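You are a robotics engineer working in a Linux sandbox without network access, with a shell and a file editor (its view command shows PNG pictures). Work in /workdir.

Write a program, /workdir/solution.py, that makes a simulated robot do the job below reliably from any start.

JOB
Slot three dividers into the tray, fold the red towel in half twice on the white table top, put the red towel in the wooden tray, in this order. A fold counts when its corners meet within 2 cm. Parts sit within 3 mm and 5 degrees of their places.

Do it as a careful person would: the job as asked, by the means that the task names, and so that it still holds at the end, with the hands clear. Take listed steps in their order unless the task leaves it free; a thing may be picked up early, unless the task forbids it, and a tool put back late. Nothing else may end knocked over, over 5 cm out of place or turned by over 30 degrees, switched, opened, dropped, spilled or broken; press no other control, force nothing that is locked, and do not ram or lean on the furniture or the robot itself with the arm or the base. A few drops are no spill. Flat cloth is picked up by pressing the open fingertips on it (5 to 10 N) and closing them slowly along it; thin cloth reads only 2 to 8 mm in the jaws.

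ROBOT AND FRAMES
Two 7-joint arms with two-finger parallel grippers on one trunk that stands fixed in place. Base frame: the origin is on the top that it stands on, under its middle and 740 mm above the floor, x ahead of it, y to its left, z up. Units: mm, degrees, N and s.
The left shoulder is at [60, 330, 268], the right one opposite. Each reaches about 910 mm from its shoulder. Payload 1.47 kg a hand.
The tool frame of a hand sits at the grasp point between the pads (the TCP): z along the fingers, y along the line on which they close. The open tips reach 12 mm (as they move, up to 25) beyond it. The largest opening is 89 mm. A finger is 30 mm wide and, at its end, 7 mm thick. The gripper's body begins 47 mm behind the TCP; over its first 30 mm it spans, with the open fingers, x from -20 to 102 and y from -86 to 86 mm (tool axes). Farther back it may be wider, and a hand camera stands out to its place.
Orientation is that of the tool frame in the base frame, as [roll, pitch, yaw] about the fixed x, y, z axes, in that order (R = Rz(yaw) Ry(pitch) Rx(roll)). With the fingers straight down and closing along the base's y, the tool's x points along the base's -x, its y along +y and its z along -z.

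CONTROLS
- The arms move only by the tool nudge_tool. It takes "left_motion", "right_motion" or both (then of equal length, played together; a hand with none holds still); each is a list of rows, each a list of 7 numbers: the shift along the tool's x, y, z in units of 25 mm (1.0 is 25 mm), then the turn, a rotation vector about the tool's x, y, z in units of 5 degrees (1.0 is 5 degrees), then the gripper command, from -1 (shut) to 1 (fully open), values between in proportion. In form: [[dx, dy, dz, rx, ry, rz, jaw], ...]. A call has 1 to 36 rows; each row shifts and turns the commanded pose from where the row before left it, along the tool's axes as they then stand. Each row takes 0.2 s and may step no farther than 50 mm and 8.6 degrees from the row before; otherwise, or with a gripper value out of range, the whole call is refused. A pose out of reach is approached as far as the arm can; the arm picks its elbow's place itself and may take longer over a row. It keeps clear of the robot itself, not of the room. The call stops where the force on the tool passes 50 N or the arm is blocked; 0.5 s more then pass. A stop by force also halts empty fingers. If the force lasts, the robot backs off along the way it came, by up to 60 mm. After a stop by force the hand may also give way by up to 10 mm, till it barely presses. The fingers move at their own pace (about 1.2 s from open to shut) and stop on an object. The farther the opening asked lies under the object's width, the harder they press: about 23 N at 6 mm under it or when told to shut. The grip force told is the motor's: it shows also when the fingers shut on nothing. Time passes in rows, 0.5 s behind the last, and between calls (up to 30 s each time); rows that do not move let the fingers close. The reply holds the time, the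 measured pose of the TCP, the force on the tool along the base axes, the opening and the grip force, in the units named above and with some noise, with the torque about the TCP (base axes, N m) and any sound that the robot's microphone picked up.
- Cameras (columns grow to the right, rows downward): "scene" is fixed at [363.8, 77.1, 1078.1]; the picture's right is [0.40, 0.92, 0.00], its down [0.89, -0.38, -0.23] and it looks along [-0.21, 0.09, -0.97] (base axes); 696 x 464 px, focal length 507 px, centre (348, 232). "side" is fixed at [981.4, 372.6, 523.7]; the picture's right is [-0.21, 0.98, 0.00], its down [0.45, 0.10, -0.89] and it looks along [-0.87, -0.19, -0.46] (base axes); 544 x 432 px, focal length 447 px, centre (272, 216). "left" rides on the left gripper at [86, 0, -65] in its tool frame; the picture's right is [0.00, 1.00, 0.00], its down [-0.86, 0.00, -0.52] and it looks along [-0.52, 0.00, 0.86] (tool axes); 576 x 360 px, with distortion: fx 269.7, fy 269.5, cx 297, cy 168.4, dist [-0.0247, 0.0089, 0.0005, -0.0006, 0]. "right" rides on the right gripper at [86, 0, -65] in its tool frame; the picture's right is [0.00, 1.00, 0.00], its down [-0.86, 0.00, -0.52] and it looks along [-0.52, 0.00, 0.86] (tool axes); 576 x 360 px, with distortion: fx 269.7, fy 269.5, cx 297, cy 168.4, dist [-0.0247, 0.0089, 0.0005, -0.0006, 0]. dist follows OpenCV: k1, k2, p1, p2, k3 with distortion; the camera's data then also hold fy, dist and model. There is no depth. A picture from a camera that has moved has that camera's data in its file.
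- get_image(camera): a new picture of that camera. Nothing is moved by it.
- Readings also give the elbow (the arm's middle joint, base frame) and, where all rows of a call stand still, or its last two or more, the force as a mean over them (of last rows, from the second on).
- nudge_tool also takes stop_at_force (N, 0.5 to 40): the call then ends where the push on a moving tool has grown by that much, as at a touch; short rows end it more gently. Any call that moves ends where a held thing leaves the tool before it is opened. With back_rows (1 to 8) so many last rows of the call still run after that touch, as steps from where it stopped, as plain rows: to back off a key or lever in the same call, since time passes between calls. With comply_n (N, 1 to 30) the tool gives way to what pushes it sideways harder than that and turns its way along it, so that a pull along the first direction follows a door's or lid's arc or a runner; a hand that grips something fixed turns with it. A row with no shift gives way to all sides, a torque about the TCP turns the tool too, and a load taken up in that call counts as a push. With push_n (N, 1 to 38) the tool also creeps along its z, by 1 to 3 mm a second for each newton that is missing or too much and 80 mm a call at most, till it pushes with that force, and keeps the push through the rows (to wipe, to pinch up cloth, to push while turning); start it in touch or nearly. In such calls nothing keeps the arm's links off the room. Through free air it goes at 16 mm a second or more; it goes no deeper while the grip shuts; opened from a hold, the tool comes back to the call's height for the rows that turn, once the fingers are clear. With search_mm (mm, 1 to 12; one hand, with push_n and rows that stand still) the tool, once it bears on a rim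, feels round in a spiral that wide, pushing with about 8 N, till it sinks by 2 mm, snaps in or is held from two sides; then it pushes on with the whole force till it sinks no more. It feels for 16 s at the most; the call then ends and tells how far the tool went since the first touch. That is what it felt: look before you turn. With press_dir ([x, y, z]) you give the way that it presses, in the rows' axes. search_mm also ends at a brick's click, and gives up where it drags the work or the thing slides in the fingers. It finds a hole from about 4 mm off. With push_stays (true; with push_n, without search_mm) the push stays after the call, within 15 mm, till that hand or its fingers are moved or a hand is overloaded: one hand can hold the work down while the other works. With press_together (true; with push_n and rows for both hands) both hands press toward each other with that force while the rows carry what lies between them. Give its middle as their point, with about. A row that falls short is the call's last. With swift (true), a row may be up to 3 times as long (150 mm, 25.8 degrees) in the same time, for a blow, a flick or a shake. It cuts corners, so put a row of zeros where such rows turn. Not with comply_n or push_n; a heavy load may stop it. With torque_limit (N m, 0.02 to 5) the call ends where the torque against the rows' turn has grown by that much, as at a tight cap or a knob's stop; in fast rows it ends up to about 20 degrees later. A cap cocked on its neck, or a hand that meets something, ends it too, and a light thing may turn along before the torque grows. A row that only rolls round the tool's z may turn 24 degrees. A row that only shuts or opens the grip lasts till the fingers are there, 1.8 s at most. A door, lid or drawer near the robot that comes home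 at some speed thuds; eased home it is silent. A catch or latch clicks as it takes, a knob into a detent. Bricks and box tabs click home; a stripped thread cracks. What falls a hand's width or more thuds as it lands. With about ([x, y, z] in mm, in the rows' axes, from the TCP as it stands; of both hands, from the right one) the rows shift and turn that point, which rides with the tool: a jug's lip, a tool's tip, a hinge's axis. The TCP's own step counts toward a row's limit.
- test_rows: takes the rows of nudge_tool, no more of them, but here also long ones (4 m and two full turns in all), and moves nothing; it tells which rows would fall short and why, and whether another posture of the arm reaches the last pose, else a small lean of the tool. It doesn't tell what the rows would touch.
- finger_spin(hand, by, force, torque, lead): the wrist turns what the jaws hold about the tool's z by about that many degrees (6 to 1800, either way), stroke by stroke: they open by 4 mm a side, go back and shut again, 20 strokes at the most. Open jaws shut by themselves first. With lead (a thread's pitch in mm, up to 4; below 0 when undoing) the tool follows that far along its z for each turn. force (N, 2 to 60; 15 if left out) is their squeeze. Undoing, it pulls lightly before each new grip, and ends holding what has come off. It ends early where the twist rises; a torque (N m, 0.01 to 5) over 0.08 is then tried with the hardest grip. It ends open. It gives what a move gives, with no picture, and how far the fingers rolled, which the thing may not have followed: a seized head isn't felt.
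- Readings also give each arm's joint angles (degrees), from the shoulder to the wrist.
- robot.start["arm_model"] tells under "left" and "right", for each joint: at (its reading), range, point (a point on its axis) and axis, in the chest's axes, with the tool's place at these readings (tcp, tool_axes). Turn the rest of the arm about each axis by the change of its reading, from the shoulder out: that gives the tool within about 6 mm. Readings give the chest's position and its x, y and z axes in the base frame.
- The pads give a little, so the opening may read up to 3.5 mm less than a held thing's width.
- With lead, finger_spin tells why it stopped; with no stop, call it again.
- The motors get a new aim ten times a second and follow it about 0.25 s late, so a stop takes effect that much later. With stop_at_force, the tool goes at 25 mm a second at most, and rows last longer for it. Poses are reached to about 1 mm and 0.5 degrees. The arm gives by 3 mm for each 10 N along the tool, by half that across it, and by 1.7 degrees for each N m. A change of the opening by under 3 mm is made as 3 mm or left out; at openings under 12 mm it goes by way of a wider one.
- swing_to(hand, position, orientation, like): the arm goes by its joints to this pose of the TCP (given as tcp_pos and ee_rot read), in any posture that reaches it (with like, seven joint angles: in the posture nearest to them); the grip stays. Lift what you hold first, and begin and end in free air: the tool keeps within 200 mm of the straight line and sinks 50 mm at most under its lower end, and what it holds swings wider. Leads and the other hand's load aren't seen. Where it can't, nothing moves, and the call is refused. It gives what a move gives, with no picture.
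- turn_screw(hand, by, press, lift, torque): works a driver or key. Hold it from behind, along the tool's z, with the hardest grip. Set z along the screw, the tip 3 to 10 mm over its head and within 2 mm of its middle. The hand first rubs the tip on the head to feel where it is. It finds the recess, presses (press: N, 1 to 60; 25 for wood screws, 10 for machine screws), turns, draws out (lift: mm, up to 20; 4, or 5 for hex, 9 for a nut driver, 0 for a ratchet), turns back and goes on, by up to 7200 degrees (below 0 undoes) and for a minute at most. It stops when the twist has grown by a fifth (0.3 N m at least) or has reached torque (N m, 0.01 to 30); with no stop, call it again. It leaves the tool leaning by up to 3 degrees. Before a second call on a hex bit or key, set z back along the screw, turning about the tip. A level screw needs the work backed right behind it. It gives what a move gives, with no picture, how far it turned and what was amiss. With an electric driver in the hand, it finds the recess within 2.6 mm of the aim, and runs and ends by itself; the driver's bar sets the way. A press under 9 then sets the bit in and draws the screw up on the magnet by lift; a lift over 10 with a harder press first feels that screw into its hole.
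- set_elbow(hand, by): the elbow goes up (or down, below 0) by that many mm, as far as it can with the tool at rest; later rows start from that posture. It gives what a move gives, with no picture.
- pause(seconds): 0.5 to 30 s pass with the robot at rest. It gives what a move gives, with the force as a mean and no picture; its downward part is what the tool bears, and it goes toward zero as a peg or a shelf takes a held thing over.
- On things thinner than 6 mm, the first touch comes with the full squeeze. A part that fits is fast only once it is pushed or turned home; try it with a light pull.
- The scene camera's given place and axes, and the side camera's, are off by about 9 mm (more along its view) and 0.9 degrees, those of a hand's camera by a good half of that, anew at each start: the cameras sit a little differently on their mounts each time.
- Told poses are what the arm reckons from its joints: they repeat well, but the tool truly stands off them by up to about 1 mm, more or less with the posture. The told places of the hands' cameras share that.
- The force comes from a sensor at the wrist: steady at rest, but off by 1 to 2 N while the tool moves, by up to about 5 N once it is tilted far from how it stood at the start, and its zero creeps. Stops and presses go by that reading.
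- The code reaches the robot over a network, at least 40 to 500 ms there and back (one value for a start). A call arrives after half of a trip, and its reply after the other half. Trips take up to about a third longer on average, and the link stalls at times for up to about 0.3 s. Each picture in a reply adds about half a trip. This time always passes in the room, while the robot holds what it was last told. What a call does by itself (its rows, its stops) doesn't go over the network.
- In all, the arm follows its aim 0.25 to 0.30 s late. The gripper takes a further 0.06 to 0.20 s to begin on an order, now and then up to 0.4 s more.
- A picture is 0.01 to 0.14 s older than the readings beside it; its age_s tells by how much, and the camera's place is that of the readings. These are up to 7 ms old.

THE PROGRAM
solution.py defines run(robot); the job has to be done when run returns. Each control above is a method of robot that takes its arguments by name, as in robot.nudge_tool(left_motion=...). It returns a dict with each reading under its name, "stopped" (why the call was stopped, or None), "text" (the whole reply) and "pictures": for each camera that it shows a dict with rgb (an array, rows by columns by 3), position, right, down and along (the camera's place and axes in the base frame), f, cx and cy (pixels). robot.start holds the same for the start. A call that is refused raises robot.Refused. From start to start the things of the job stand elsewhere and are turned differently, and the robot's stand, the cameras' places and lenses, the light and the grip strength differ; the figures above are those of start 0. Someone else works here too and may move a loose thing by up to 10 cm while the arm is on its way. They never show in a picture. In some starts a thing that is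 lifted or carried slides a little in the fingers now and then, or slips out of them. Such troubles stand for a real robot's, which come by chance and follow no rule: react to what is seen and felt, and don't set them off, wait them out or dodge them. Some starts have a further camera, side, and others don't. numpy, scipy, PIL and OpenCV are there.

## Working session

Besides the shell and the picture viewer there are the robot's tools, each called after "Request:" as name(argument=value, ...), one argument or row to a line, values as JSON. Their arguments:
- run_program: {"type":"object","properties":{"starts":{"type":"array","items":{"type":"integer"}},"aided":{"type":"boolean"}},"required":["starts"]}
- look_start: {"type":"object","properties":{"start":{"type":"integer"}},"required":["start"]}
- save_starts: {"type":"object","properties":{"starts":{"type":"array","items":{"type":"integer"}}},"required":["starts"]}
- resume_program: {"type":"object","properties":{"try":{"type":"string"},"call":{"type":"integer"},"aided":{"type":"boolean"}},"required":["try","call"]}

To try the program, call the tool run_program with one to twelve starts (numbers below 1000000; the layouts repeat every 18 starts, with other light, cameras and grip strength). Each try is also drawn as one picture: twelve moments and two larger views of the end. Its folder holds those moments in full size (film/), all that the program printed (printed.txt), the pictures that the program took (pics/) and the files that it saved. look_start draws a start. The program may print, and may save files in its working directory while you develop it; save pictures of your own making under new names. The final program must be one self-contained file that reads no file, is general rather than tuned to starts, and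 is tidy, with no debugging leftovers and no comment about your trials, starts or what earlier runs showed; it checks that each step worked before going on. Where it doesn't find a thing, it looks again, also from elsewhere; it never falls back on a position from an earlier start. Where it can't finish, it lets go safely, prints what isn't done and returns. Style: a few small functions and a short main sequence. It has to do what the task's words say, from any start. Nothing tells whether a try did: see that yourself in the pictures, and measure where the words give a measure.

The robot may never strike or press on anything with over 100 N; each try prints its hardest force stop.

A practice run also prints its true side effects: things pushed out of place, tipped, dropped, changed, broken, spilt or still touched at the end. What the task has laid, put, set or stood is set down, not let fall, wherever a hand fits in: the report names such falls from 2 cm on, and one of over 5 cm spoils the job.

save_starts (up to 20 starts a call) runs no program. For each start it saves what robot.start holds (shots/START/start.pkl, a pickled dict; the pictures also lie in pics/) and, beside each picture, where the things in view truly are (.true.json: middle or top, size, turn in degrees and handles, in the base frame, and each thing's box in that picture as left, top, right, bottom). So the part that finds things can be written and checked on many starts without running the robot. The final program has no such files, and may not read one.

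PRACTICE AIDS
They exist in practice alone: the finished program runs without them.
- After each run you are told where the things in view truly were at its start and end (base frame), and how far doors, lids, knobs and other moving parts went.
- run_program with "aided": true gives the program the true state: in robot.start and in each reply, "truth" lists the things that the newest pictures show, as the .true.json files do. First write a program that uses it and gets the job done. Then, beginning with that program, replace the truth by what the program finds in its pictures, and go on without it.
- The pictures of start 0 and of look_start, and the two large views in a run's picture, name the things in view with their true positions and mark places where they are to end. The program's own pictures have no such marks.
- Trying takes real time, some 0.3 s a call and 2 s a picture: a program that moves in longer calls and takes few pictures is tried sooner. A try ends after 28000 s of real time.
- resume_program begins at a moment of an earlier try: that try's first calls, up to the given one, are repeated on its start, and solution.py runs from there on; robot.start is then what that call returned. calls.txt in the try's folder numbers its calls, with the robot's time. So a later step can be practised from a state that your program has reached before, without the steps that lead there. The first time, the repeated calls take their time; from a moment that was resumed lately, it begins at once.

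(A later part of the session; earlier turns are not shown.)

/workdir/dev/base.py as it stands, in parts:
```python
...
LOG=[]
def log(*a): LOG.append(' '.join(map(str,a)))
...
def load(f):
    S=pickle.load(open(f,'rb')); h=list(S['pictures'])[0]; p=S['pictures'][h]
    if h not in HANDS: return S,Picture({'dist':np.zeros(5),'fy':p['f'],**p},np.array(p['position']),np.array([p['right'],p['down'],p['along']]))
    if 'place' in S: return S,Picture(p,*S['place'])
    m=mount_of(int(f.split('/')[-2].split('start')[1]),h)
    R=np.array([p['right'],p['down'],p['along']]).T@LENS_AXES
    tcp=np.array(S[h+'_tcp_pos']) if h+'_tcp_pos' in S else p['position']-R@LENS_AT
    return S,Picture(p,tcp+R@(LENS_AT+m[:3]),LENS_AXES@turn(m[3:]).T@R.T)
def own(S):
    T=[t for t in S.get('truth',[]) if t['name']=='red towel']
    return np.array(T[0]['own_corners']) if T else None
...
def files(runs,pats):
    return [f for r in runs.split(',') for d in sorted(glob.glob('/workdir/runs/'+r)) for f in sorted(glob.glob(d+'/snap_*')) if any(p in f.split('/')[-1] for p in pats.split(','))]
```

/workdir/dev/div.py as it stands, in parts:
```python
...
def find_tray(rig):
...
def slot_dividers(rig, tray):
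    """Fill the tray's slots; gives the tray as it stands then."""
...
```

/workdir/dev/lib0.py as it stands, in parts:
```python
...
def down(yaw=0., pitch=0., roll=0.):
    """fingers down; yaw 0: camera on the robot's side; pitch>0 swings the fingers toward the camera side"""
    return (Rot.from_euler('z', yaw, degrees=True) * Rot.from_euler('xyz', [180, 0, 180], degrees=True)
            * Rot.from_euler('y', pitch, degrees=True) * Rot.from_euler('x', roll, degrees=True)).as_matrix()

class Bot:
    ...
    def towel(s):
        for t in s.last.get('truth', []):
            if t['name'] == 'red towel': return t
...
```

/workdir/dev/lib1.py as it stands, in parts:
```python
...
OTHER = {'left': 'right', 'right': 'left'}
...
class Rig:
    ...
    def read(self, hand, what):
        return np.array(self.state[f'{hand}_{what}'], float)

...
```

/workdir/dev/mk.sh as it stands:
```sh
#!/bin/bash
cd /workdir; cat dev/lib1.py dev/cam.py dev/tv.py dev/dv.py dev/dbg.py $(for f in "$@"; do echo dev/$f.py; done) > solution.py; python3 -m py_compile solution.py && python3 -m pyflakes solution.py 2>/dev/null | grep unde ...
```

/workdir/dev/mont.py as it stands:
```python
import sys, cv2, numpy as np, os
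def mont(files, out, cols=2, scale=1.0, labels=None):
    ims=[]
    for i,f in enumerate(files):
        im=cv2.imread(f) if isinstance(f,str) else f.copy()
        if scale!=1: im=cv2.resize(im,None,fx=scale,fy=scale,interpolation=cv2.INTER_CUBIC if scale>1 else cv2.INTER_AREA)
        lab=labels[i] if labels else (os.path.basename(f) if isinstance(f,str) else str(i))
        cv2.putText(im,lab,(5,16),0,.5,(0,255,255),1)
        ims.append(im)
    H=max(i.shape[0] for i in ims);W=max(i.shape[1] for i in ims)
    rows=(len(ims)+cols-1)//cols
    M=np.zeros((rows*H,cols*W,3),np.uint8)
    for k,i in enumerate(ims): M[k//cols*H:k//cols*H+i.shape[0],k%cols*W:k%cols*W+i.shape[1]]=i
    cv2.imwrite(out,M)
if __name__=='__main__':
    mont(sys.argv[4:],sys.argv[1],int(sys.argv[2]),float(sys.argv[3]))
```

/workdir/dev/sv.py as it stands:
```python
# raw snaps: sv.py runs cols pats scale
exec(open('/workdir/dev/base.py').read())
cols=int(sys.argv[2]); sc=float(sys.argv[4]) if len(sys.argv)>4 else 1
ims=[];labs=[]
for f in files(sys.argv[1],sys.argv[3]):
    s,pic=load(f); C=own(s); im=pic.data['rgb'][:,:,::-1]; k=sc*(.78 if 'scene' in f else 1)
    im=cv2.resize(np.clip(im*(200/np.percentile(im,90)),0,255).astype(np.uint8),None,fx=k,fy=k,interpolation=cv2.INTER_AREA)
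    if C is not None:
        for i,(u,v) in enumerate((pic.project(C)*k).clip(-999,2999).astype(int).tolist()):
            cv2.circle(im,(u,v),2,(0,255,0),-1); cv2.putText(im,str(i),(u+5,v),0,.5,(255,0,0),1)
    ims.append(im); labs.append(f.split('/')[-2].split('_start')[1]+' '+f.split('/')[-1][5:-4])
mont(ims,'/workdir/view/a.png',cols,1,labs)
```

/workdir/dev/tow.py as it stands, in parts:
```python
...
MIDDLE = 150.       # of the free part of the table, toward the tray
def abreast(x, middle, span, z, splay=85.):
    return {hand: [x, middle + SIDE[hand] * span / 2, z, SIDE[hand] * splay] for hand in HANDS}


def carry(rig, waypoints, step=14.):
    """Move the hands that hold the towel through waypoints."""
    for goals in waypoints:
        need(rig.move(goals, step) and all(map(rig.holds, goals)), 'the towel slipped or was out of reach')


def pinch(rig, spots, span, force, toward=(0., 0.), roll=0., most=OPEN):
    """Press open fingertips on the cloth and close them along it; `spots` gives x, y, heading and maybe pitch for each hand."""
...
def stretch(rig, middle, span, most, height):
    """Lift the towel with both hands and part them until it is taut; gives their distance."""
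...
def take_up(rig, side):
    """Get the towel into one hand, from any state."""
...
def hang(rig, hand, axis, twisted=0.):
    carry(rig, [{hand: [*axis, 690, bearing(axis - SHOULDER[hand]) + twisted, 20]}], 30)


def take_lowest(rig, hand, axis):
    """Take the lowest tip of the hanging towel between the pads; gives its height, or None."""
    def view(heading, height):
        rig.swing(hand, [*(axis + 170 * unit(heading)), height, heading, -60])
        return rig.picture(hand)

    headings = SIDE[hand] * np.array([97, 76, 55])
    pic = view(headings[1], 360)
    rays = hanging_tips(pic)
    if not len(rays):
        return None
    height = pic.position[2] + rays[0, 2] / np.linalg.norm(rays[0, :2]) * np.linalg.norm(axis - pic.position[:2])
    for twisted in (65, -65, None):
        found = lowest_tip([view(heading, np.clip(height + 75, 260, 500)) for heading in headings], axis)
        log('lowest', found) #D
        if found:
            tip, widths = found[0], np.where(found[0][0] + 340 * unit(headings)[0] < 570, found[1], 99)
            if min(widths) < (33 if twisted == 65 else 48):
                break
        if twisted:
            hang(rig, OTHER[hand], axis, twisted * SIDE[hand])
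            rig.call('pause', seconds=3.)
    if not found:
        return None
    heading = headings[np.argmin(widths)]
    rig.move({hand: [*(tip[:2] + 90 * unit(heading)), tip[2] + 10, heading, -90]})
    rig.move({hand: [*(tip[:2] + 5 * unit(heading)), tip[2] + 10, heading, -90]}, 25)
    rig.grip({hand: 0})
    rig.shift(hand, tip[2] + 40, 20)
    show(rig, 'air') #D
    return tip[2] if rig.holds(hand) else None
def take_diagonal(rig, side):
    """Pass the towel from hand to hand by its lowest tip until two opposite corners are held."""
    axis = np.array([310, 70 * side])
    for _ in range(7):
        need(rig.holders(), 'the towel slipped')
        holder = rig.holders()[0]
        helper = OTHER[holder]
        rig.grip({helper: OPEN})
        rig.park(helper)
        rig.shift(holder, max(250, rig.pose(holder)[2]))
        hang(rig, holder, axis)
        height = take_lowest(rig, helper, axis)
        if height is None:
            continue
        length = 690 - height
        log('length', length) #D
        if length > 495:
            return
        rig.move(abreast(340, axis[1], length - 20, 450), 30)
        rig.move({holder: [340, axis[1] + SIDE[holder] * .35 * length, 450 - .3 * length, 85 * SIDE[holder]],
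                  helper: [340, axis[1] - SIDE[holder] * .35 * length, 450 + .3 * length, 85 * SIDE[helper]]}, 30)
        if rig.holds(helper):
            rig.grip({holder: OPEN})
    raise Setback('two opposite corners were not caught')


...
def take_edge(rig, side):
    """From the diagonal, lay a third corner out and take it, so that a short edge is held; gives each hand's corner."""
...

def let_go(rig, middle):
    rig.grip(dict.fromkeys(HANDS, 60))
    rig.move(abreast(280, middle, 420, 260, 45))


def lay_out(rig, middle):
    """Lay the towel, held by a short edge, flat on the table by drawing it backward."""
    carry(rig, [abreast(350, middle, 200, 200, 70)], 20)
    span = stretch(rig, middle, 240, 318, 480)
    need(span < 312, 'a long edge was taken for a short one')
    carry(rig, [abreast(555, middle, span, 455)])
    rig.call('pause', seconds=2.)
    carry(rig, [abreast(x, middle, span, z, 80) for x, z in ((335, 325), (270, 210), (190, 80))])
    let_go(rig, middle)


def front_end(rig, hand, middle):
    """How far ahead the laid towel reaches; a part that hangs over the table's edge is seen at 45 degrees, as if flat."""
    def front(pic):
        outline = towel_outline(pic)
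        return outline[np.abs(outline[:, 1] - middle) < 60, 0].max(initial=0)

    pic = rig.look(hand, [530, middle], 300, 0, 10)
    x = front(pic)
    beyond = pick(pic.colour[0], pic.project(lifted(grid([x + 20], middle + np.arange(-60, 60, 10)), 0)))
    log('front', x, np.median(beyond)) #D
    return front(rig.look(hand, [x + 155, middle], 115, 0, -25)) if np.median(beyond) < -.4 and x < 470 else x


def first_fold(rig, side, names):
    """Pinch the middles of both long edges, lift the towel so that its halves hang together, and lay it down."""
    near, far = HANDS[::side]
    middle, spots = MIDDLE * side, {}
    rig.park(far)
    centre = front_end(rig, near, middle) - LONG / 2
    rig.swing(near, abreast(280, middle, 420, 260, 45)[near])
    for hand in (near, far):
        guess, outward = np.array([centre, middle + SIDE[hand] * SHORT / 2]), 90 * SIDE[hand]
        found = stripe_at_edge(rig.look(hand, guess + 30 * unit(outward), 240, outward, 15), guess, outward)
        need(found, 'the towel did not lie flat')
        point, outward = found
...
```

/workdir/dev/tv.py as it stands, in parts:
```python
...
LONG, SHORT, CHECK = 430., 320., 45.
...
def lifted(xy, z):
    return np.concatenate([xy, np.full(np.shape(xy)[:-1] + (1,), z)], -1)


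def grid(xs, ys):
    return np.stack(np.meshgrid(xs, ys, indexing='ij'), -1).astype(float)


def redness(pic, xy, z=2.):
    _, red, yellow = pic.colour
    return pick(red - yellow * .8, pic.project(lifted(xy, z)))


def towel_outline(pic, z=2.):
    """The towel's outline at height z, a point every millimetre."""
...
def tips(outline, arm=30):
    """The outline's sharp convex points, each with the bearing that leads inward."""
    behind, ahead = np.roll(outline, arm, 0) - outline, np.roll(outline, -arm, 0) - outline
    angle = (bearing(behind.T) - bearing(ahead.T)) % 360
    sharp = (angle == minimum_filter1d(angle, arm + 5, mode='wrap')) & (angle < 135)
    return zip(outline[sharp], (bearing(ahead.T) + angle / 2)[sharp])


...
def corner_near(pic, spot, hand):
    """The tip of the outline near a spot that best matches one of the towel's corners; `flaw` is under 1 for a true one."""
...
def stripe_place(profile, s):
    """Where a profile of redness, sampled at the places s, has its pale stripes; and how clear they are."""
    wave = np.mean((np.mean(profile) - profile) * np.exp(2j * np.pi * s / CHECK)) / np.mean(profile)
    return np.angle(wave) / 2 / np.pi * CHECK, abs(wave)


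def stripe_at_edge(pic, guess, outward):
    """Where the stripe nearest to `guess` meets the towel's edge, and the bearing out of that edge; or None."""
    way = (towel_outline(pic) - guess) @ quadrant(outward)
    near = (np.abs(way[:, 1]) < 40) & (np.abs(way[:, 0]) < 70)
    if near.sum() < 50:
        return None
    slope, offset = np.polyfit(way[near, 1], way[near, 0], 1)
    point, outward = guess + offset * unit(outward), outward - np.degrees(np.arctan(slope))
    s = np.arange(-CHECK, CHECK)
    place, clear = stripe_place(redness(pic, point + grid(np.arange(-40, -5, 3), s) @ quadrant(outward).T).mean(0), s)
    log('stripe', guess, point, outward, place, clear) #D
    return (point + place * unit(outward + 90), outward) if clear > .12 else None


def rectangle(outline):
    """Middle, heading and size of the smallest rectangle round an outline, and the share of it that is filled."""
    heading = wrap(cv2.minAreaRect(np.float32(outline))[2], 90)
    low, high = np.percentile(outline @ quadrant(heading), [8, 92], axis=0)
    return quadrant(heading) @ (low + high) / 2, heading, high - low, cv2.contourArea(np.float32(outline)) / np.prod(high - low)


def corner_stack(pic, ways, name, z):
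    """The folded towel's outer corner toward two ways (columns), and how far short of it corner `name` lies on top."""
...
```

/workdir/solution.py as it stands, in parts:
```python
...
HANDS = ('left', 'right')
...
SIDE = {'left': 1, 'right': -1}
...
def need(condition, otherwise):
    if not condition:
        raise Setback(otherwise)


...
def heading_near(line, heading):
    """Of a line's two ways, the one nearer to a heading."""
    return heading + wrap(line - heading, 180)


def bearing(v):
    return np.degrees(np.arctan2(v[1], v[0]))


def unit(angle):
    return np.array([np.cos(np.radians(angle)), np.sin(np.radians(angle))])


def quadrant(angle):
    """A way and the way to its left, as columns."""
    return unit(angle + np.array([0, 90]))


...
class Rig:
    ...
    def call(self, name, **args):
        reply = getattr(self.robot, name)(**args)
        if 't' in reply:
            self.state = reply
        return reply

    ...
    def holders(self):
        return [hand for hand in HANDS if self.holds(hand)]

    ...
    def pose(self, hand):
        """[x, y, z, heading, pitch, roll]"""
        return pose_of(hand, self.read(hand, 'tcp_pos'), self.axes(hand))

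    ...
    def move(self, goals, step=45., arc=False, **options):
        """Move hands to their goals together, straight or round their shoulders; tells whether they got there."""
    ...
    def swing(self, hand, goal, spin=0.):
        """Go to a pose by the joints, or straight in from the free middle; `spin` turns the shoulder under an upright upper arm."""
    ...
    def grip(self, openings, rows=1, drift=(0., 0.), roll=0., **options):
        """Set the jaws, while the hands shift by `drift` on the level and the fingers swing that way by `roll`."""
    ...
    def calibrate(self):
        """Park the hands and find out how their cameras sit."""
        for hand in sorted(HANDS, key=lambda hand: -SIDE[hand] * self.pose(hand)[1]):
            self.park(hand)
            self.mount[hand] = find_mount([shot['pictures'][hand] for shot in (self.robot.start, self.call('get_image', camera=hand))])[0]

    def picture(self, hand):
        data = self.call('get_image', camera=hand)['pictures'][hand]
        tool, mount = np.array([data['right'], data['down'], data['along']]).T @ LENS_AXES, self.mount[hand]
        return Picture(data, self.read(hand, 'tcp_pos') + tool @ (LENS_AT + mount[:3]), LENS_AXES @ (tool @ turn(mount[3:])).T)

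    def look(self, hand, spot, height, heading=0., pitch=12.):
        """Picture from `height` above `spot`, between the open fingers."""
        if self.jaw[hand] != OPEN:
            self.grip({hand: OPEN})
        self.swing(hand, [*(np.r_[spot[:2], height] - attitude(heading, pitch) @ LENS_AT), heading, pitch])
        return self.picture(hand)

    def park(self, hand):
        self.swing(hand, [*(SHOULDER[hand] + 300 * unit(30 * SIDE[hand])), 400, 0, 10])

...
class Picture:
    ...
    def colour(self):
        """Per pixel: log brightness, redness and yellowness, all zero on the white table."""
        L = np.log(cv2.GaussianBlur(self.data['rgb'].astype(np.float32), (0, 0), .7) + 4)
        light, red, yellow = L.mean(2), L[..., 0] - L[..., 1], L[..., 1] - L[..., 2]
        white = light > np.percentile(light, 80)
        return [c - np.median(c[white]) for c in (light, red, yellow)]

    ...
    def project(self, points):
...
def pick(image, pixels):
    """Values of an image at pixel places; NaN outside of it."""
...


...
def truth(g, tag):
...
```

```bash
cd /workdir; grep -n "^def second_fold" -A32 runs/076_start8/solution.py | tail -33; grep -E "bite|seen| S " runs/076_start8/log.txt | cut -c1-170; cat dev/base.py
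```

```text
1017:def second_fold(rig, side):
1018-    near, far = HANDS[::side]
1019-    out, inset, pitch = {near: -1, far: 1}, {near: 8, far: 44}, {near: 0, far: -10}
1020-    outline = towel_outline(rig.look(near, [380, 80 * side], 300), 3)
1021-    ends = {hand: outer_corner(outline, np.diag([out[hand], -side])) for hand in out}
1022-    need(pinch(rig, {hand: [*(ends[hand] + [-inset[hand] * out[hand] + 4 * (hand == far), 23 * side]), 90 - 90 * out[hand], pitch[hand]] for hand in out}, 52, 7, (0, side), 3, 7.5), 'missed')
1023-    rig.picture(far, 'pinched')
1024-    span = rig.pose(far)[0] - rig.pose(near)[0]
1025-    reach = ends[far][0] - rig.pose(far)[0]
1026-    bite = np.mean([(rig.pose(hand)[1] - ends[hand][1]) * side for hand in out]); log('bite', bite)
1027-    aim = {near: np.array([208., 190 * side]), far: np.array([208. + span, 190 * side])}
1028-
1029-    def at(short, z, roll=0):
1030-        return {hand: [*(aim[hand] - [0, short * side]), z, 90 - 90 * out[hand], pitch[hand], -roll * side * out[hand] * (1 if hand == far else .5)] for hand in out}
1031-
1032-    carry(rig, [at(180, 95), at(200, 162), at(162, 135)])
1033-    for short, z in ((100, 85),):
1034-        carry(rig, [at(short, z)], 10)
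1035-        seen = {hand: outer_corner(towel_outline(rig.picture(hand)), np.diag([out[hand], side])) for hand in out}
1036-        log('seen', seen)
1037-        aim = {far: seen[far] - [reach, 0], near: np.array([seen[far][0] - reach - span, seen[near][1]])}
1038-    carry(rig, [at(bite + 16, 58, 15), at(bite - 8, 38, 25)], 8)
1039-    rig.picture(far, 'laid'); show(rig)
1040-    rig.grip(dict.fromkeys(HANDS, 30), 3)
1041-    rig.move(at(bite - 12, 85, 10), 10)
1042-    rig.picture(far, 'off')
1043-    rig.move(at(90, 220))
1044-    rig.park(far)
1045-    rig.look(near, [370, 110 * side], 250)
1046-
1047-def stow(rig, side, place):
1048-    hand = HANDS[::side][0]
1049-    centre, heading, size, _ = rectangle(towel_outline(rig.look(hand, [370, 110 * side], 300), 5))
  S closed t 333.4 call 10 | l [213  36  27 180   0   1] F[0.5, -1.6, 7.4] w11.5 | r [375  37  29   0 -10   0] F[-0.9, -1.6, 8.7] w12.9 
  S again t 339.6 call 14 | l [212  39  28 180   0   1] F[1.2, 2.3, 7.8] w10.4 | r [374  41  29   1 -10   0] F[-1.4, 1.7, 7.3] w11.2 
  S again t 351.7 call 18 | l [ 212   41   27 -180    0    1] F[0.5, 1.3, 6.7] w5.9 | r [373  41  29   1 -10   0] F[-0.8, 0.9, 6.0] w3.6 
  S pinched t 353.5 call 19 | l [212  42  44 180   0   0] F[1.5, 0.1, -0.2] w5.3 | r [372  39  44   0 -10   0] F[-2.0, 0.3, -0.2] w3.6 
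bite 49.05101419462427
seen {'left': array([207.7, 209. ]), 'right': array([422.5, 202.7])}
  S  t 366.7 call 29 | l [ 220  168   38 -180    0   12] F[0.8, 0.3, 0.6] w5.3 | r [381 162  39   0 -10 -25] F[-1.5, 0.6, 1.6] w3.6 
import sys,pickle,glob,time,os
sys.path.insert(0,'/workdir/dev')
exec(''.join(open(f'/workdir/dev/{n}.py').read() for n in ('lib1','cam','tv','dv')))
LOG=[]
def log(*a): LOG.append(' '.join(map(str,a)))
from mont import mont
np.set_printoptions(precision=1,suppress=True,linewidth=200)
_M={}
def mount_of(st,h):
    if (st,h) not in _M: _M[st,h]=find_mount([pickle.load(open(f'/workdir/shots/{st}/start.pkl','rb'))['pictures'][h]])[0]
    return _M[st,h]
def load(f):
    S=pickle.load(open(f,'rb')); h=list(S['pictures'])[0]; p=S['pictures'][h]
    if h not in HANDS: return S,Picture({'dist':np.zeros(5),'fy':p['f'],**p},np.array(p['position']),np.array([p['right'],p['down'],p['along']]))
    if 'place' in S: return S,Picture(p,*S['place'])
    m=mount_of(int(f.split('/')[-2].split('start')[1]),h)
    R=np.array([p['right'],p['down'],p['along']]).T@LENS_AXES
    tcp=np.array(S[h+'_tcp_pos']) if h+'_tcp_pos' in S else p['position']-R@LENS_AT
    return S,Picture(p,tcp+R@(LENS_AT+m[:3]),LENS_AXES@turn(m[3:]).T@R.T)
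def own(S):
    T=[t for t in S.get('truth',[]) if t['name']=='red towel']
    return np.array(T[0]['own_corners']) if T else None
def ortho(pic,c,S,res=1.,z=2.,ang=0):
    s=np.arange(-S/2,S/2,res); g=grid(s,s)@turn([0,0,ang])[:2,:2].T
    uv=pic.project(lifted(g+c[:2],z)).astype(np.float32); rgb=pic.data['rgb']
    return np.clip(cv2.remap(np.ascontiguousarray(rgb[:,:,::-1]),uv[...,0],uv[...,1],cv2.INTER_LINEAR)*(210/np.percentile(rgb,90)),0,255).astype(np.uint8)
def files(runs,pats):
    return [f for r in runs.split(',') for d in sorted(glob.glob('/workdir/runs/'+r)) for f in sorted(glob.glob(d+'/snap_*')) if any(p in f.split('/')[-1] for p in pats.split(','))]
```

```bash
cd /workdir; cat > dev/t17.py <<'E'
exec(open('/workdir/dev/base.py').read())
for f in files('027*,033*,053*','freecorner'):
    s,pic=load(f); C=own(s); hand=f.split('_')[-2]
    x,y=s[hand+'_tcp_pos'][:2]
    near=[tip for tip,_ in tips(towel_outline(pic)) if tip[0]>x+40 and 110<abs(tip[1]-y)<265]
    if not near or C is None: print(f[14:],'none'); continue
    spot=max(near,key=lambda t:t[0]); c=corner_near(pic,spot,OTHER[hand]); i=np.linalg.norm(C[:,:2]-spot,axis=1).argmin()
    print(f[14:-15],'true',i,C[i].astype(int),'got',c.name,round(float(c.flaw),2),c.point.astype(int),int(c.gap))
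E
python3 dev/t17.py
```

```text
033_start10/snap_014_left true 3 [393 206   3] got 3 0.66 [390 209] 4Traceback (most recent call last):
  File "/workdir/dev/t17.py", line 5, in <module>
    near=[tip for tip,_ in tips(towel_outline(pic)) if tip[0]>x+40 and 110<abs(tip[1]-y)<265]
                                ~~~~~~~~~~~~~^^^^^
  File "<string>", line 402, in towel_outline
  File "<string>", line 24, in need
Setback: the towel is not in view
```

```bash
cd /workdir; cat > dev/t17.py <<'E'
exec(open('/workdir/dev/base.py').read())
for f in files('027*,033*,053*','freecorner'):
    s,pic=load(f); C=own(s); hand=f.split('_')[-2]
    x,y=s[hand+'_tcp_pos'][:2]
    try: near=[tip for tip,_ in tips(towel_outline(pic)) if tip[0]>x+40 and 110<abs(tip[1]-y)<265]
    except Setback: near=[]
    if not near or C is None: print(f[14:],'none', None if C is None else C.astype(int).tolist()); continue
    spot=max(near,key=lambda t:t[0]); c=corner_near(pic,spot,OTHER[hand]); i=np.linalg.norm(C[:,:2]-spot,axis=1).argmin()
    print(f[14:-15],'true',i,C[i].astype(int),'got',c.name,round(float(c.flaw),2),c.point.astype(int),int(c.gap))
E
python3 dev/t17.py; python3 dev/sv.py '033*,053*' 4 'freecorner' 0.55
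```

```text
033_start10/snap_014_left true 3 [393 206   3] got 3 0.66 [390 209] 4
033_start10/snap_015_right_freecorner.pkl none [[270, -134, 123], [305, 172, 44], [270, 419, 126], [393, 206, 3]]
033_start12/snap_014_left true 1 [415 -56   4] got 1 0.59 [412 -55] 3
033_start12/snap_015_right true 3 [ 366 -235    4] got 3 1.79 [ 365 -241] 6
033_start2/snap_036_left_freecorner.pkl none [[271, -422, 132], [362, -208, 3], [271, 127, 137], [256, -148, 38]]
033_start2/snap_037_right true 1 [ 362 -208    3] got 1 1.96 [ 361 -193] 11
033_start5/snap_020_left_freecorner.pkl none [[249, -68, 1], [270, 122, 102], [189, -263, 1], [250, -405, 89]]
033_start5/snap_021_right_freecorner.pkl none [[249, -68, 1], [271, 122, 102], [189, -263, 1], [249, -405, 89]]
033_start8/snap_017_left true 3 [387 203   1] got 3 0.77 [407 206] 16
033_start8/snap_018_right true 1 [389  82   1] got 1 2.13 [297  87] 25
033_start9/snap_014_left true 3 [372 236   1] got 3 1.04 [369 242] 5
033_start9/snap_015_right true 1 [417  69   1] got 3 2.28 [389 123] 22
053_start11/snap_036_left true 0 [391 -85   4] got 2 1.88 [ 340 -119] 6
053_start11/snap_037_right true 2 [ 407 -194    1] got 2 0.93 [ 401 -195] 5
053_start11/snap_067_left true 1 [390 -75   1] got 2 1.9 [ 354 -123] 11
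053_start11/snap_068_right true 3 [ 405 -206    4] got 3 0.76 [ 403 -209] 34
053_start12/snap_015_left true 1 [336 -59   2] got 2 3.05 [316  -7] 30
053_start12/snap_016_right true 3 [ 361 -206    1] got 3 0.57 [ 383 -209] 17
053_start3/snap_015_left true 2 [378 246   1] got 2 0.67 [374 248] 2
053_start3/snap_016_right true 0 [394  57   8] got 0 0.76 [392  55] 5
```

View /workdir/view/a.png

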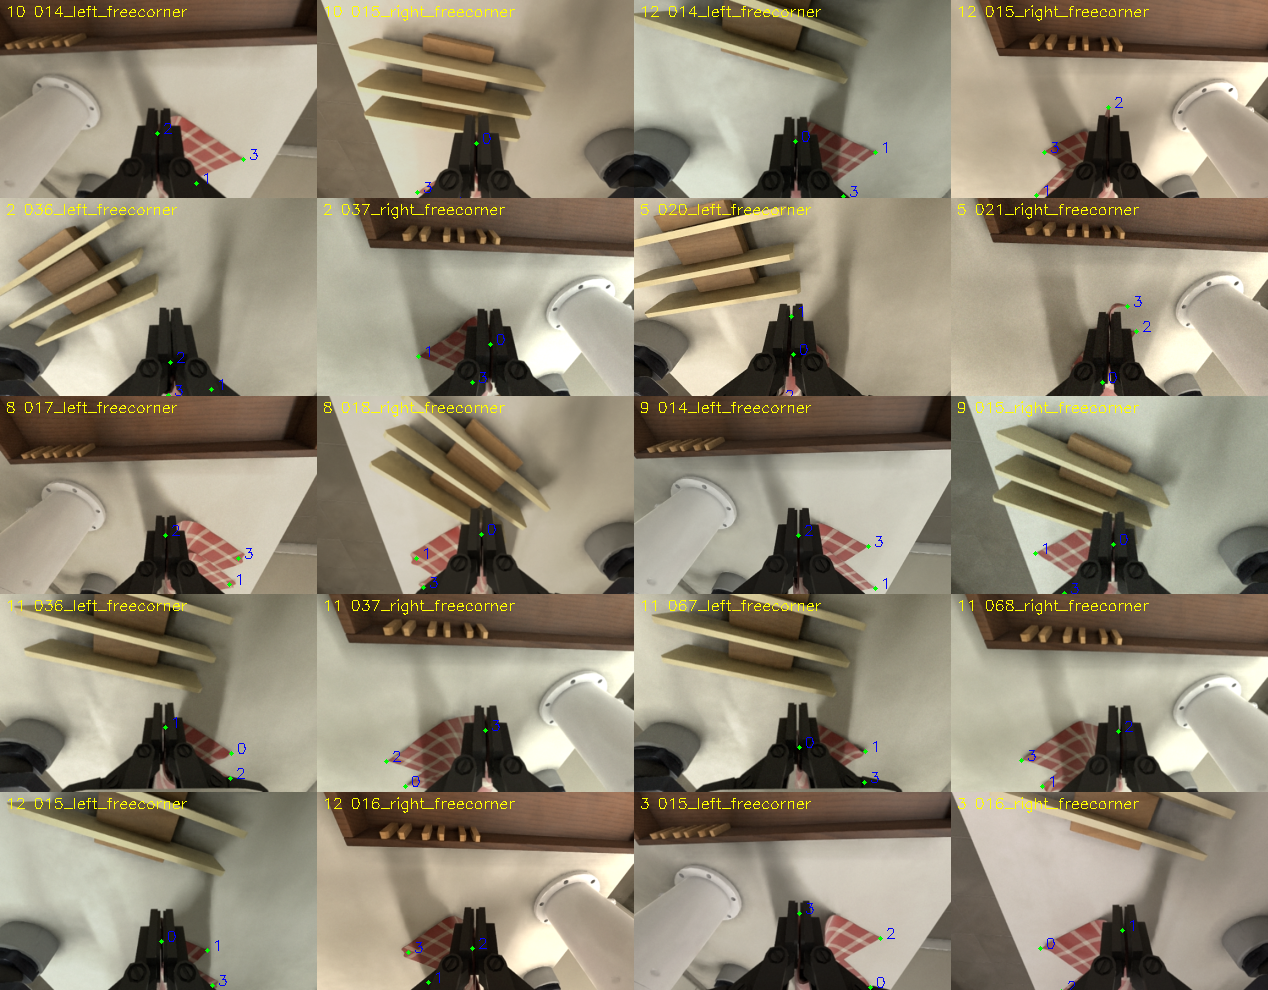

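```bash
cd /workdir; cp dev/tow.py dev/tow3.py; cp dev/tv.py dev/tv3.py; python3 - <<'E'
s=open('dev/tow.py').read()
s=s[:s.index('def let_go(')]
s=s.replace("""            tip, widths = found[0], np.where(found[0][0] + 340 * unit(headings)[0] < 570, found[1], 99)
""","""            tip, ahead = found[0], unit(headings)[0]
            widths = np.where((tip[0] + 340 * ahead < 570) & (tip[0] + 200 * ahead > 275), found[1], 99)
""")
s=s.replace("""    for _ in range(7):
        need(rig.holders(), 'the towel slipped')""","""    for _ in range(8):
        need(rig.holders(), 'the towel slipped')""")
s=s.replace("""        hang(rig, holder, axis)
        height = take_lowest(rig, helper, axis)
        if height is None:
            continue
""","""        height = take_lowest(rig, helper, axis, misses)
        if height is None:
            misses += 1
            continue
""").replace("    axis = np.array([310, 70 * side])\n","    axis, misses = np.array([310, 70 * side]), 0\n")
s=s.replace("def take_lowest(rig, hand, axis):","def take_lowest(rig, hand, axis, misses):")
s=s.replace("""    headings = SIDE[hand] * np.array([97, 76, 55])
    pic = view""","""    headings, twists = SIDE[hand] * np.array([97, 76, 55]), np.roll([0, 65, -65, 30, -30], -2 * misses)
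    hang(rig, OTHER[hand], axis, twists[0] * SIDE[hand])
    pic = view""")
s=s.replace("""    for twisted in (65, -65, None):
        found =""","""    for i, widest in enumerate((33, 48, 48)):
        if i:
            hang(rig, OTHER[hand], axis, twists[i] * SIDE[hand])
            rig.call('pause', seconds=3.)
        found =""").replace("""            if min(widths) < (33 if twisted == 65 else 48):
                break
        if twisted:
            hang(rig, OTHER[hand], axis, twisted * SIDE[hand])
            rig.call('pause', seconds=3.)
""","""            if min(widths) < widest:
                break
""")
s+='''def let_go(rig, middle):
    rig.grip(dict.fromkeys(HANDS, 60))
    rig.move(abreast(280, middle, 420, 260, 45))


def lay_out(rig, middle):
    """Lay the towel, held by a short edge, flat on the table by drawing it backward."""
    carry(rig, [abreast(350, middle, 200, 200, 70)], 25)
    span = stretch(rig, middle, 246, 318, 480)
    need(span < 312, 'a long edge was taken for a short one')
    carry(rig, [abreast(550, middle, span, 462)], 20)
    rig.call('pause', seconds=1.5)
    truth(rig, 'curtain') #D
    carry(rig, [abreast(x, middle, span, z, 80) for x, z in ((400, 340), (190, 70))], 28)
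    let_go(rig, middle)


def front_end(rig, hand, pic, middle):
    """How far ahead the laid towel reaches, counting a part that hangs over the table's edge."""
    def front(pic):
        outline = towel_outline(pic)
        return outline[np.abs(outline[:, 1] - middle) < 25, 0].max(initial=0)

    x = front(pic)
    beyond = pick(pic.colour[0], pic.project(lifted(grid([x + 20], middle + np.arange(-60, 60, 10)), 0)))
    log('front', x, np.median(beyond)) #D
    if np.median(beyond) > -.4 or x > 490:
        return x
    seeming = np.clip(front(rig.look(hand, [x + 155, middle], 115, 0, -25)) - x, 0, 100)
    log('seeming', seeming) #D
    return x + 115 * seeming / (155 - seeming) - 7


def first_fold(rig, side, names):
    """Pinch the middles of both long edges, lift the towel so that its halves hang together, and lay it down."""
    near, far = HANDS[::side]
    middle = MIDDLE * side
    rig.park(far)
    pic = rig.look(near, [460, middle], 450, 0, 14)
    centre, heading, width = long_edges(towel_outline(pic), 270, 415)
    log('edges', centre, heading, width) #D
    need(abs(width - SHORT) < 14, 'the towel did not lie flat')
    ways = quadrant(heading)
    centre += ways[:, 0] * (front_end(rig, near, pic, centre[1] + 150 * ways[1, 0]) - centre[0] - LONG / 2)
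    stripes = {hand: stripe_near(pic, centre + ways[:, 1] * SIDE[hand] * (width / 2 - 22), heading) for hand in HANDS}
    spots = {hand: [*(stripe + ways[:, 0] * (4 if names[hand] > 1 else -4)), heading + 90 * SIDE[hand]] for hand, stripe in stripes.items()}
    log('spots', centre, spots) #D
    need(abs((stripes[near] - stripes[far]) @ ways[:, 0]) < 15, 'the towel did not lie flat')
    rig.swing(near, abreast(280, middle, 420, 260, 45)[near])
    need(pinch(rig, spots, 46, 8), 'the long edges were not caught')
    span = stretch(rig, middle, 265, 300, 270)
    carry(rig, [abreast(515, middle, span, 250)])
    rig.call('pause', seconds=2.)
    truth(rig, 'double') #D
    carry(rig, [abreast(x, middle, span, z) for x, z in ((295, 130), (220, 40))])
    let_go(rig, middle)


def second_fold(rig, side):
    """Pinch both ends of the doubled towel's far edge and lay that edge on the near one."""
    near, far = HANDS[::side]
    out, inset, pitch, tilt = {near: -1, far: 1}, {near: 8, far: 40}, {near: 0, far: -10}, {near: .5, far: 1}
    rig.park(far)
    outline = towel_outline(rig.look(near, [380, MIDDLE * side], 360), 3)
    centre, heading, size, filled = rectangle(outline)
    log('rect', centre, heading, size, filled) #D
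    need(np.all(np.abs(size - [LONG / 2, SHORT + 5]) < [11, 18]) and filled > .95, 'the first fold was not true')
    ends = {hand: outer_corner(outline, np.diag([out[hand], -side])) for hand in out}
    spots = {hand: [*(ends[hand] + [-inset[hand] * out[hand], 23 * side]), 90 - 90 * out[hand], pitch[hand]] for hand in out}
    need(pinch(rig, spots, 52, 7, (0, side), 3, 7.5), 'the doubled edge was not caught')
    span, reach = rig.pose(far)[0] - rig.pose(near)[0], ends[far][0] - rig.pose(far)[0]
    bite = np.mean([(rig.pose(hand)[1] - ends[hand][1]) * side for hand in out])
    aim = {near: np.array([208., 190 * side]), far: np.array([208. + span, 190 * side])}

    def at(short, z, roll=0):
        return {hand: [*(aim[hand] - [0, short * side]), z, 90 - 90 * out[hand], pitch[hand], -roll * side * out[hand] * tilt[hand]] for hand in out}

    carry(rig, [at(180, 95), at(200, 162), at(162, 135), at(100, 85)])
    seen = {hand: outer_corner(towel_outline(rig.picture(hand)), np.diag([out[hand], side])) for hand in out}
    log('seen', seen, 'bite', bite) #D
    need(abs(seen[far][1] - aim[far][1]) < 60, 'the doubled towel did not lie flat')
    aim = {far: seen[far] - [reach, 0], near: np.array([seen[far][0] - reach - span, seen[near][1]])}
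    carry(rig, [at(bite + 16, 58, 15), at(bite - 8, 38, 25)], 8)
    rig.grip(dict.fromkeys(HANDS, 30), 3)
    rig.move(at(bite - 12, 85, 10), 10)
    rig.move(at(90, 220))
    rig.park(far)


def see_packet(rig, hand, spot, z):
    """The twice folded towel as seen from above a spot."""
    pic = rig.look(hand, spot + [45, 0], 270)
    centre, heading, size, filled = rectangle(towel_outline(pic, z))
    log('packet', centre, heading, size, filled) #D
    return pic, centre, heading, size


def smooth_corner(rig, side, name):
    """Stroke the edge that the fingers have turned back flat again; gives the middle of the folded towel."""
    hand, centre = HANDS[::side][0], np.array([320, 125 * side])
    for inside, behind, tip in ((55, 64, 9), (12, 45, 7.5), (None, 0, 0)):
        pic, centre, heading, size = see_packet(rig, hand, centre, 6)
        ways = quadrant(heading) * [1, side]
        corner, short = corner_stack(pic, ways, name, 9)
        log('stack', corner, short) #D
        if inside is None:
            return centre
        rig.jaw[hand] = 0
        rig.swing(hand, [*(corner - ways @ [inside, behind]), 100, heading])
        rig.grip({hand: 0})
        for across, z, step in ((-behind, 25.5 + tip, 16), (40, 25.5 + tip, 8), (40, 80, 20)):
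            rig.move({hand: [*(corner + ways @ [-inside, across]), z, heading]}, step)


def fold_towel(rig, side):
    """Fold the towel twice on the table; gives its middle and the name of the corner that lies on top."""
    take_up(rig, side)
    take_diagonal(rig, side)
    names = take_edge(rig, side)
    log('names', names) #D
    lay_out(rig, MIDDLE * side)
    first_fold(rig, side, names)
    second_fold(rig, side)
    top = names[HANDS[::side][1]]
    return smooth_corner(rig, side, top), top


def stow_towel(rig, tray, centre, name):
    """Take the folded towel by the end that has no corners and draw it in over the tray's front, so that it trails flat."""
    side = int(np.sign(tray.middle[1]))
    hand, place, ahead = HANDS[::side][0], tray.middle - 52 * unit(tray.heading), heading_near(tray.heading, 0)
    _, centre, heading, size = see_packet(rig, hand, centre, 6)
    spot = centre - (size[0] / 2 - 27) * unit(heading)
    need(pinch(rig, {hand: [*spot, heading + 90 * side]}, 64, 7, unit(heading), 3), 'the folded towel was not caught')

    def at(x, z):
        return {hand: [*(place + x * unit(ahead)), z, ahead + 90 * side]}

    front = (tray.middle - place) @ unit(ahead) + 230
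    carry(rig, [{hand: [*(spot + x * unit(heading)), z, heading + 90 * side]} for x, z in ((40, 130), (130, 260))])
    truth(rig, 'hanging') #D
    carry(rig, [{hand: [place[0] + front, 300 * side, 300, 90 * side]}, at(front, 300), at(front, 232)], 20)
    truth(rig, 'ready') #D
    carry(rig, [at(55, 175), at(-25, 105), at(-84, 50)], 12)
    truth(rig, 'laid') #D
    rig.grip({hand: 36}, 3)
    rig.move(at(-84, 130), 14)
    pic, centre, heading, size = see_packet(rig, hand, place, 12)
    log('stack', *corner_stack(pic, quadrant(heading) * [1, side], name, 15)) #D
'''
open('dev/tow.py','w').write(s)
v=open('dev/tv.py').read()
a=v.index('def stripe_at_edge'); b=v.index('def rectangle')
v=v[:a]+'''def long_edges(outline, rear, front):
    """A point on the middle line of the towel between two values of x, that line's heading, and the towel's width."""
    part = outline[(outline[:, 0] > rear) & (outline[:, 0] < front)]
    sides = [part[(part[:, 1] - outline[:, 1].mean()) * side > 100] for side in (1, -1)]
    need(min(map(len, sides)) > 80, 'the towel did not lie flat')
    (a, left), (b, right) = (np.polyfit(edge[:, 0] - (rear + front) / 2, edge[:, 1], 1) for edge in sides)
    heading = bearing([2, a + b])
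    return np.array([rear + front, left + right]) / 2, heading, (left - right) * unit(heading)[0]


def stripe_near(pic, point, heading):
    """The middle of the nearest stripe that crosses a line through a point."""
    s = np.arange(-CHECK, CHECK)
    place, clear = stripe_place(redness(pic, point + grid(s, np.arange(-15, 16, 3)) @ quadrant(heading).T).mean(1), s)
    log('stripe', point, place, clear) #D
    need(clear > .12, 'the towel did not lie flat')
    return point + place * unit(heading)


def outer_corner(outline, ways):
    """Where the outline's outermost edges toward two ways (columns) meet."""
    way = outline @ ways
    tip = way[way.sum(1).argmax()]
    return ways @ np.percentile(way[np.linalg.norm(way - tip, axis=1) < 35], 85, axis=0)


'''+v[b:]
open('dev/tv.py','w').write(v)
E
cat > dev/x17.py <<'E'
@guarded
def run(robot):
    rig = Rig(robot); rig.truth = robot.start.get('truth', [])
    rig.calibrate()
    tray = slot_dividers(rig, find_tray(rig)); log('DIVIDERS', rig.state['t'], _C[0])
    side = int(np.sign(tray.middle[1]))
    for attempt in range(2):
        log('ATTEMPT', attempt, rig.state['t'], _C[0])
        try:
            centre, top = fold_towel(rig, side); log('FOLDED', top, _C[0])
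            stow_towel(rig, tray, centre, top); log('STOWED')
            break
        except Setback as e:
            log('SETBACK', e); truth(rig, 'setback')
    for hand in HANDS: rig.park(hand)
E
cat > dev/t18.py <<'E'
exec(open('/workdir/dev/base.py').read())
for f in files('053*','frontend'):
    s,pic=load(f); LOG.clear()
    try:
        c,h,w=long_edges(towel_outline(pic),330,415); print(f[14:],c,h,w)
        for k in (1,-1): print(stripe_near(pic,c+quadrant(h)[:,1]*k*(w/2-22),h))
    except Setback as e: print(e)
    print(LOG)
E
python3 dev/t18.py; dev/mk.sh div tow x17; python3 -m pyflakes solution.py | head
```

```text
053_start11/snap_039_right_frontend.pkl [ 372.5 -179.6] -16.927013996795846 298.094672255976
[422.  -61.9]
[ 342.5 -303.3]
['stripe [409.5 -58.1] 13.044758356909549 0.2375710230305271', 'stripe [ 335.5 -301.2] 7.292158082907499 0.21225549101083968']
053_start11/snap_070_right_frontend.pkl [ 372.5 -146.5] 7.337911880781339 308.5782133260771
[343.8 -16.8]
[ 379.5 -279. ]
['stripe [355.6 -15.3] -11.89626641293021 0.204478183723314', 'stripe [ 389.4 -277.7] -9.991341087670575 0.2169193397625779']
053_start12/snap_018_right_frontend.pkl [ 372.5 -144.3] -1.121668654952211 315.42827591619664
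[379.6  -8.7]
[ 354.7 -279.7]
['stripe [375.2  -8.6] 4.403826965775977 0.22297618672022865', 'stripe [ 369.8 -280. ] -15.113142612919384 0.21394497483533037']
the towel did not lie flat
[]
python3.13: No module named pyflakes
```

```bash
cd /workdir; python3 - <<'E'
s=open('dev/tow.py').read()
s=s.replace('''def see_packet(rig, hand, spot, z):
    """The twice folded towel as seen from above a spot."""
    pic = rig.look(hand, spot + [45, 0], 270)
''','''def see_packet(rig, hand, spot, z, heading=0.):
    """The twice folded towel as seen from above a spot."""
    pic = rig.look(hand, spot + 62 * unit(heading), 340, heading)
''').replace("see_packet(rig, hand, place, 12)","see_packet(rig, hand, place, 12, 90 * side)")
open('dev/tow.py','w').write(s)
E
dev/mk.sh div tow x17; python3 - <<'E'
import ast,builtins
t=ast.parse(open('/workdir/solution.py').read())
names=set(dir(builtins))
for n in ast.walk(t):
    if isinstance(n,(ast.FunctionDef,ast.ClassDef)): names.add(n.name)
    if isinstance(n,ast.Name) and not isinstance(n.ctx,ast.Load): names.add(n.id)
    if isinstance(n,ast.arg): names.add(n.arg)
    if isinstance(n,ast.alias): names.add((n.asname or n.name).split('.')[0])
    if isinstance(n,ast.ExceptHandler): names.add(n.name)
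print({n.id for n in ast.walk(t) if isinstance(n,ast.Name)}-names)
E
```

```text
set()
```

Request:
run_program(
  starts=[12],
  aided=true,
)

```text
start 12: the program ran to its end; ended at 623 s after 277 calls; force stops 0; side effects: none; picture: runs/084_start12/film.png
truly, at the start (base frame, mm): tray divider middle [264.0, 251.0, 30.0], turned -23.0 degrees; tray divider middle [248.0, 214.0, 30.0], turned -23.0 degrees; tray divider middle [233.0, 177.0, 30.0], turned -23.0 degrees; red towel middle [256.0, -124.0, 19.0], its own corners [[168.0, -205.0, 1.0], [268.0, -232.0, 1.0], [390.0, -51.0, 1.0], [231.0, 59.0, 1.0]], 30% lying open; white table top top [300.0, -200.0, 0.0], turned -90.0 degrees; wooden tray top [126.0, -550.0, 6.0], turned -90.0 degrees; slotted block middle [248.0, 214.0, 11.0], turned -23.0 degrees; wooden tray middle [178.0, -550.0, 20.0], turned -90.0 degrees
truly, at the end (base frame, mm): tray divider middle [256.0, -556.0, 30.0], turned -90.0 degrees; tray divider middle [290.0, -555.0, 30.0], turned -90.0 degrees; tray divider middle [326.0, -556.0, 30.0], turned 90.0 degrees; red towel middle [103.0, -563.0, 15.0], its own corners [[202.0, -642.0, 16.0], [207.0, -627.0, 8.0], [201.0, -647.0, 13.0], [200.0, -646.0, 16.0]], 23% lying open; white table top top [300.0, -200.0, 0.0], turned -90.0 degrees; wooden tray top [125.0, -555.0, 6.0], turned -90.0 degrees; wooden tray middle [178.0, -555.0, 20.0], turned -90.0 degrees
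```

```bash
cd /workdir; cat > dev/tl.sh <<'E'
#!/bin/bash
# towel log
for d in /workdir/runs/$1; do echo == $(basename $d); sed -n '/^DIVIDERS\|^ATTEMPT\|^RESUMED/,$p' $d/log.txt | grep -vE "takelowest|^stripe|S air|S pinched|ELBOW|${2:-zzzz}" | sed -e 's/array//g; s/F\[[^]]*\]//g; s/  */ /g; s/\([0-9]\.[0-9][0-9]\)[0-9]*/\1/g; s/, /,/g' | cut -c1-${3:-150}; done
E
chmod +x dev/tl.sh; dev/tl.sh '084*'
```

```text
== 084_start12
DIVIDERS 193.9 87
ATTEMPT 0 193.9 87
 T #18 findtowel t 204.2 call 93 ([[168,-205,1],[268,-232,1],[390,-51,1],[231,59,1]],0.3,66.0,'spread',293)
 S heap t 218.6 call 98 | l [320 480 400 0 10 0] w88.7 | r [280 -70 51 50 0 0] w1.6 
lowest (([303. ,7.6,307.5]),[32.64,43.85,50.77])
length 382.49
lowest (([293.1,-91.7,151.6]),[43.11,56.67,62.96])
lowest (([325.4,-51.9,156.1]),[56.58,53.28,47.97])
length 533.86
 S taut 544 t 323.1 call 151 | l [350 133 400 85 0 0] w1.9 | r [ 349 -412 400 -85 0 0] w1.6 
 T #30 freecorner t 333.5 call 155 ([[260,136,127],[380,-95,4],[261,-419,123],[358,-221,1]],0.27,146.0,'spread',555)
 T #31 freecorner t 333.5 call 156 ([[260,136,127],[380,-95,4],[261,-419,123],[358,-221,1]],0.27,146.0,'spread',555)
spots {'left': ([374.2,-96. ]),'right': ([ 349.9,-225. ])}
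 T #32 takeedge t 345.8 call 162 ([[260,136,127],[382,-75,4],[288,-378,2],[354,-200,1]],0.34,129.0,'spread',529)
corner Corner(point=([381.4,-76.2]),inward=173.14,name=1,flaw=0.80,gap=1.51)
 S closed t 363.7 call 167 | l [260 129 125 85 0 0] w1.9 | r [347 -78 26 -52 0 0] w2.8 
names {'right': 1,'left': 0}
 S taut 270 t 377.1 call 174 | l [350 -15 480 85 0 0] w1.9 | r [ 350 -284 480 -85 0 0] w2.8 
 T #33 curtain t 383.0 call 177 ([[549,-12,463],[564,-296,421],[576,-330,58],[566,-18,65]],0.12,469.0,'spread',515)
 T #34 firstfold t 403.2 call 186 ([[226,-2,3],[221,-286,2],[497,-344,7],[497,-21,1]],0.79,22.0,'spread',436)
edges [ 342.5 -178.4] -2.03 314.52
front 498.0 -0.14
spots [ 283. -176.3] {'left': [283.92,-40.94,87.96],'right': [282.82,-311.60,-92.03]}
 S closed t 433.6 call 194 | l [285 -42 26 88 0 0] w2.5 | r [ 284 -311 26 -92 0 0] w2.5 
 S taut 283 t 441.9 call 199 | l [350 -10 271 85 0 0] w2.5 | r [ 350 -290 270 -85 -1 0] w2.5 
 T #35 double t 448.4 call 202 ([[518,14,27],[511,-301,30],[517,-314,24],[516,5,26]],0.05,242.0,'spread',328)
 T #36 secondfold t 470.3 call 211 ([[409,9,1],[402,-311,1],[403,-323,6],[417,0,2]],0.51,18.0,'spread',332)
rect [ 306.3 -153.8] -1.91 [208.5 324.2] 0.98
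 S closed t 489.4 call 218 | l [376 -39 30 -1 -10 0] w6.8 | r [216 -30 27 180 0 -1] w4.7 
 T #37 secondfold t 500.0 call 224 ([[401,-76,45],[407,-185,1],[411,-194,6],[400,-76,67]],0.29,83.0,'spread',133)
 T #38 secondfold t 500.0 call 225 ([[401,-76,45],[407,-185,1],[411,-194,6],[400,-76,67]],0.29,83.0,'spread',133)
seen {'right': ([ 206. ,-199.4]),'left': ([ 409.8,-195. ])} bite 46.57
 T #39 seepacket t 530.5 call 235 ([[405,-186,12],[407,-187,1],[411,-197,7],[411,-194,14]],0.26,25.0,'spread',15)
packet [ 302. -118.9] 3.15 [210.5 159.5] 0.97
stack [ 410.4 -192.8] [4.2 7.2]
 T #40 seepacket t 547.6 call 243 ([[404,-198,8],[408,-187,1],[411,-197,7],[412,-196,8]],0.25,22.0,'spread',13)
packet [ 302.6 -120.7] 1.92 [211. 157.2] 0.98
stack [ 411.2 -195.6] [ 6.1 -2.9]
 T #41 seepacket t 564.4 call 251 ([[402,-215,6],[409,-201,1],[412,-210,6],[412,-210,8]],0.26,21.0,'spread',16)
packet [ 307.8 -128.3] -2.07 [210.6 157. ] 0.98
stack [ 410.7 -212.2] [ 5.3 -0.6]
FOLDED 0 251
 T #42 seepacket t 566.9 call 253 ([[402,-215,6],[409,-201,1],[412,-210,6],[412,-210,8]],0.26,21.0,'spread',16)
packet [ 307.8 -128.3] -1.75 [210.6 157. ] 0.98
 S closed t 580.7 call 258 | l [320 480 400 0 10 0] w30.4 | r [ 260 -126 28 -92 0 -1] w8.1 
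 T #43 hanging t 588.5 call 262 ([[379,-214,79],[353,-186,62],[353,-209,67],[380,-211,75]],0.07,277.0,'spread',41)
 T #44 ready t 598.0 call 266 ([[426,-638,51],[399,-611,34],[399,-633,40],[427,-635,48]],0.07,250.0,'spread',41)
 T #45 laid t 609.0 call 270 ([[202,-642,16],[207,-627,8],[201,-647,13],[200,-646,16]],0.21,68.0,'spread',21)
 T #46 seepacket t 618.4 call 275 ([[202,-642,16],[207,-627,8],[201,-647,13],[200,-646,16]],0.23,59.0,'spread',21)
packet [ 101.5 -560.6] -1.62 [206.4 166. ] 0.91
stack [ 204.4 -647.2] [4.6 5.9]
STOWED
```

```bash
cd /workdir; python3 dev/sv.py '084*' 3 '034,036,039,040,043,046' 0.8
```

```text
(no output)
```

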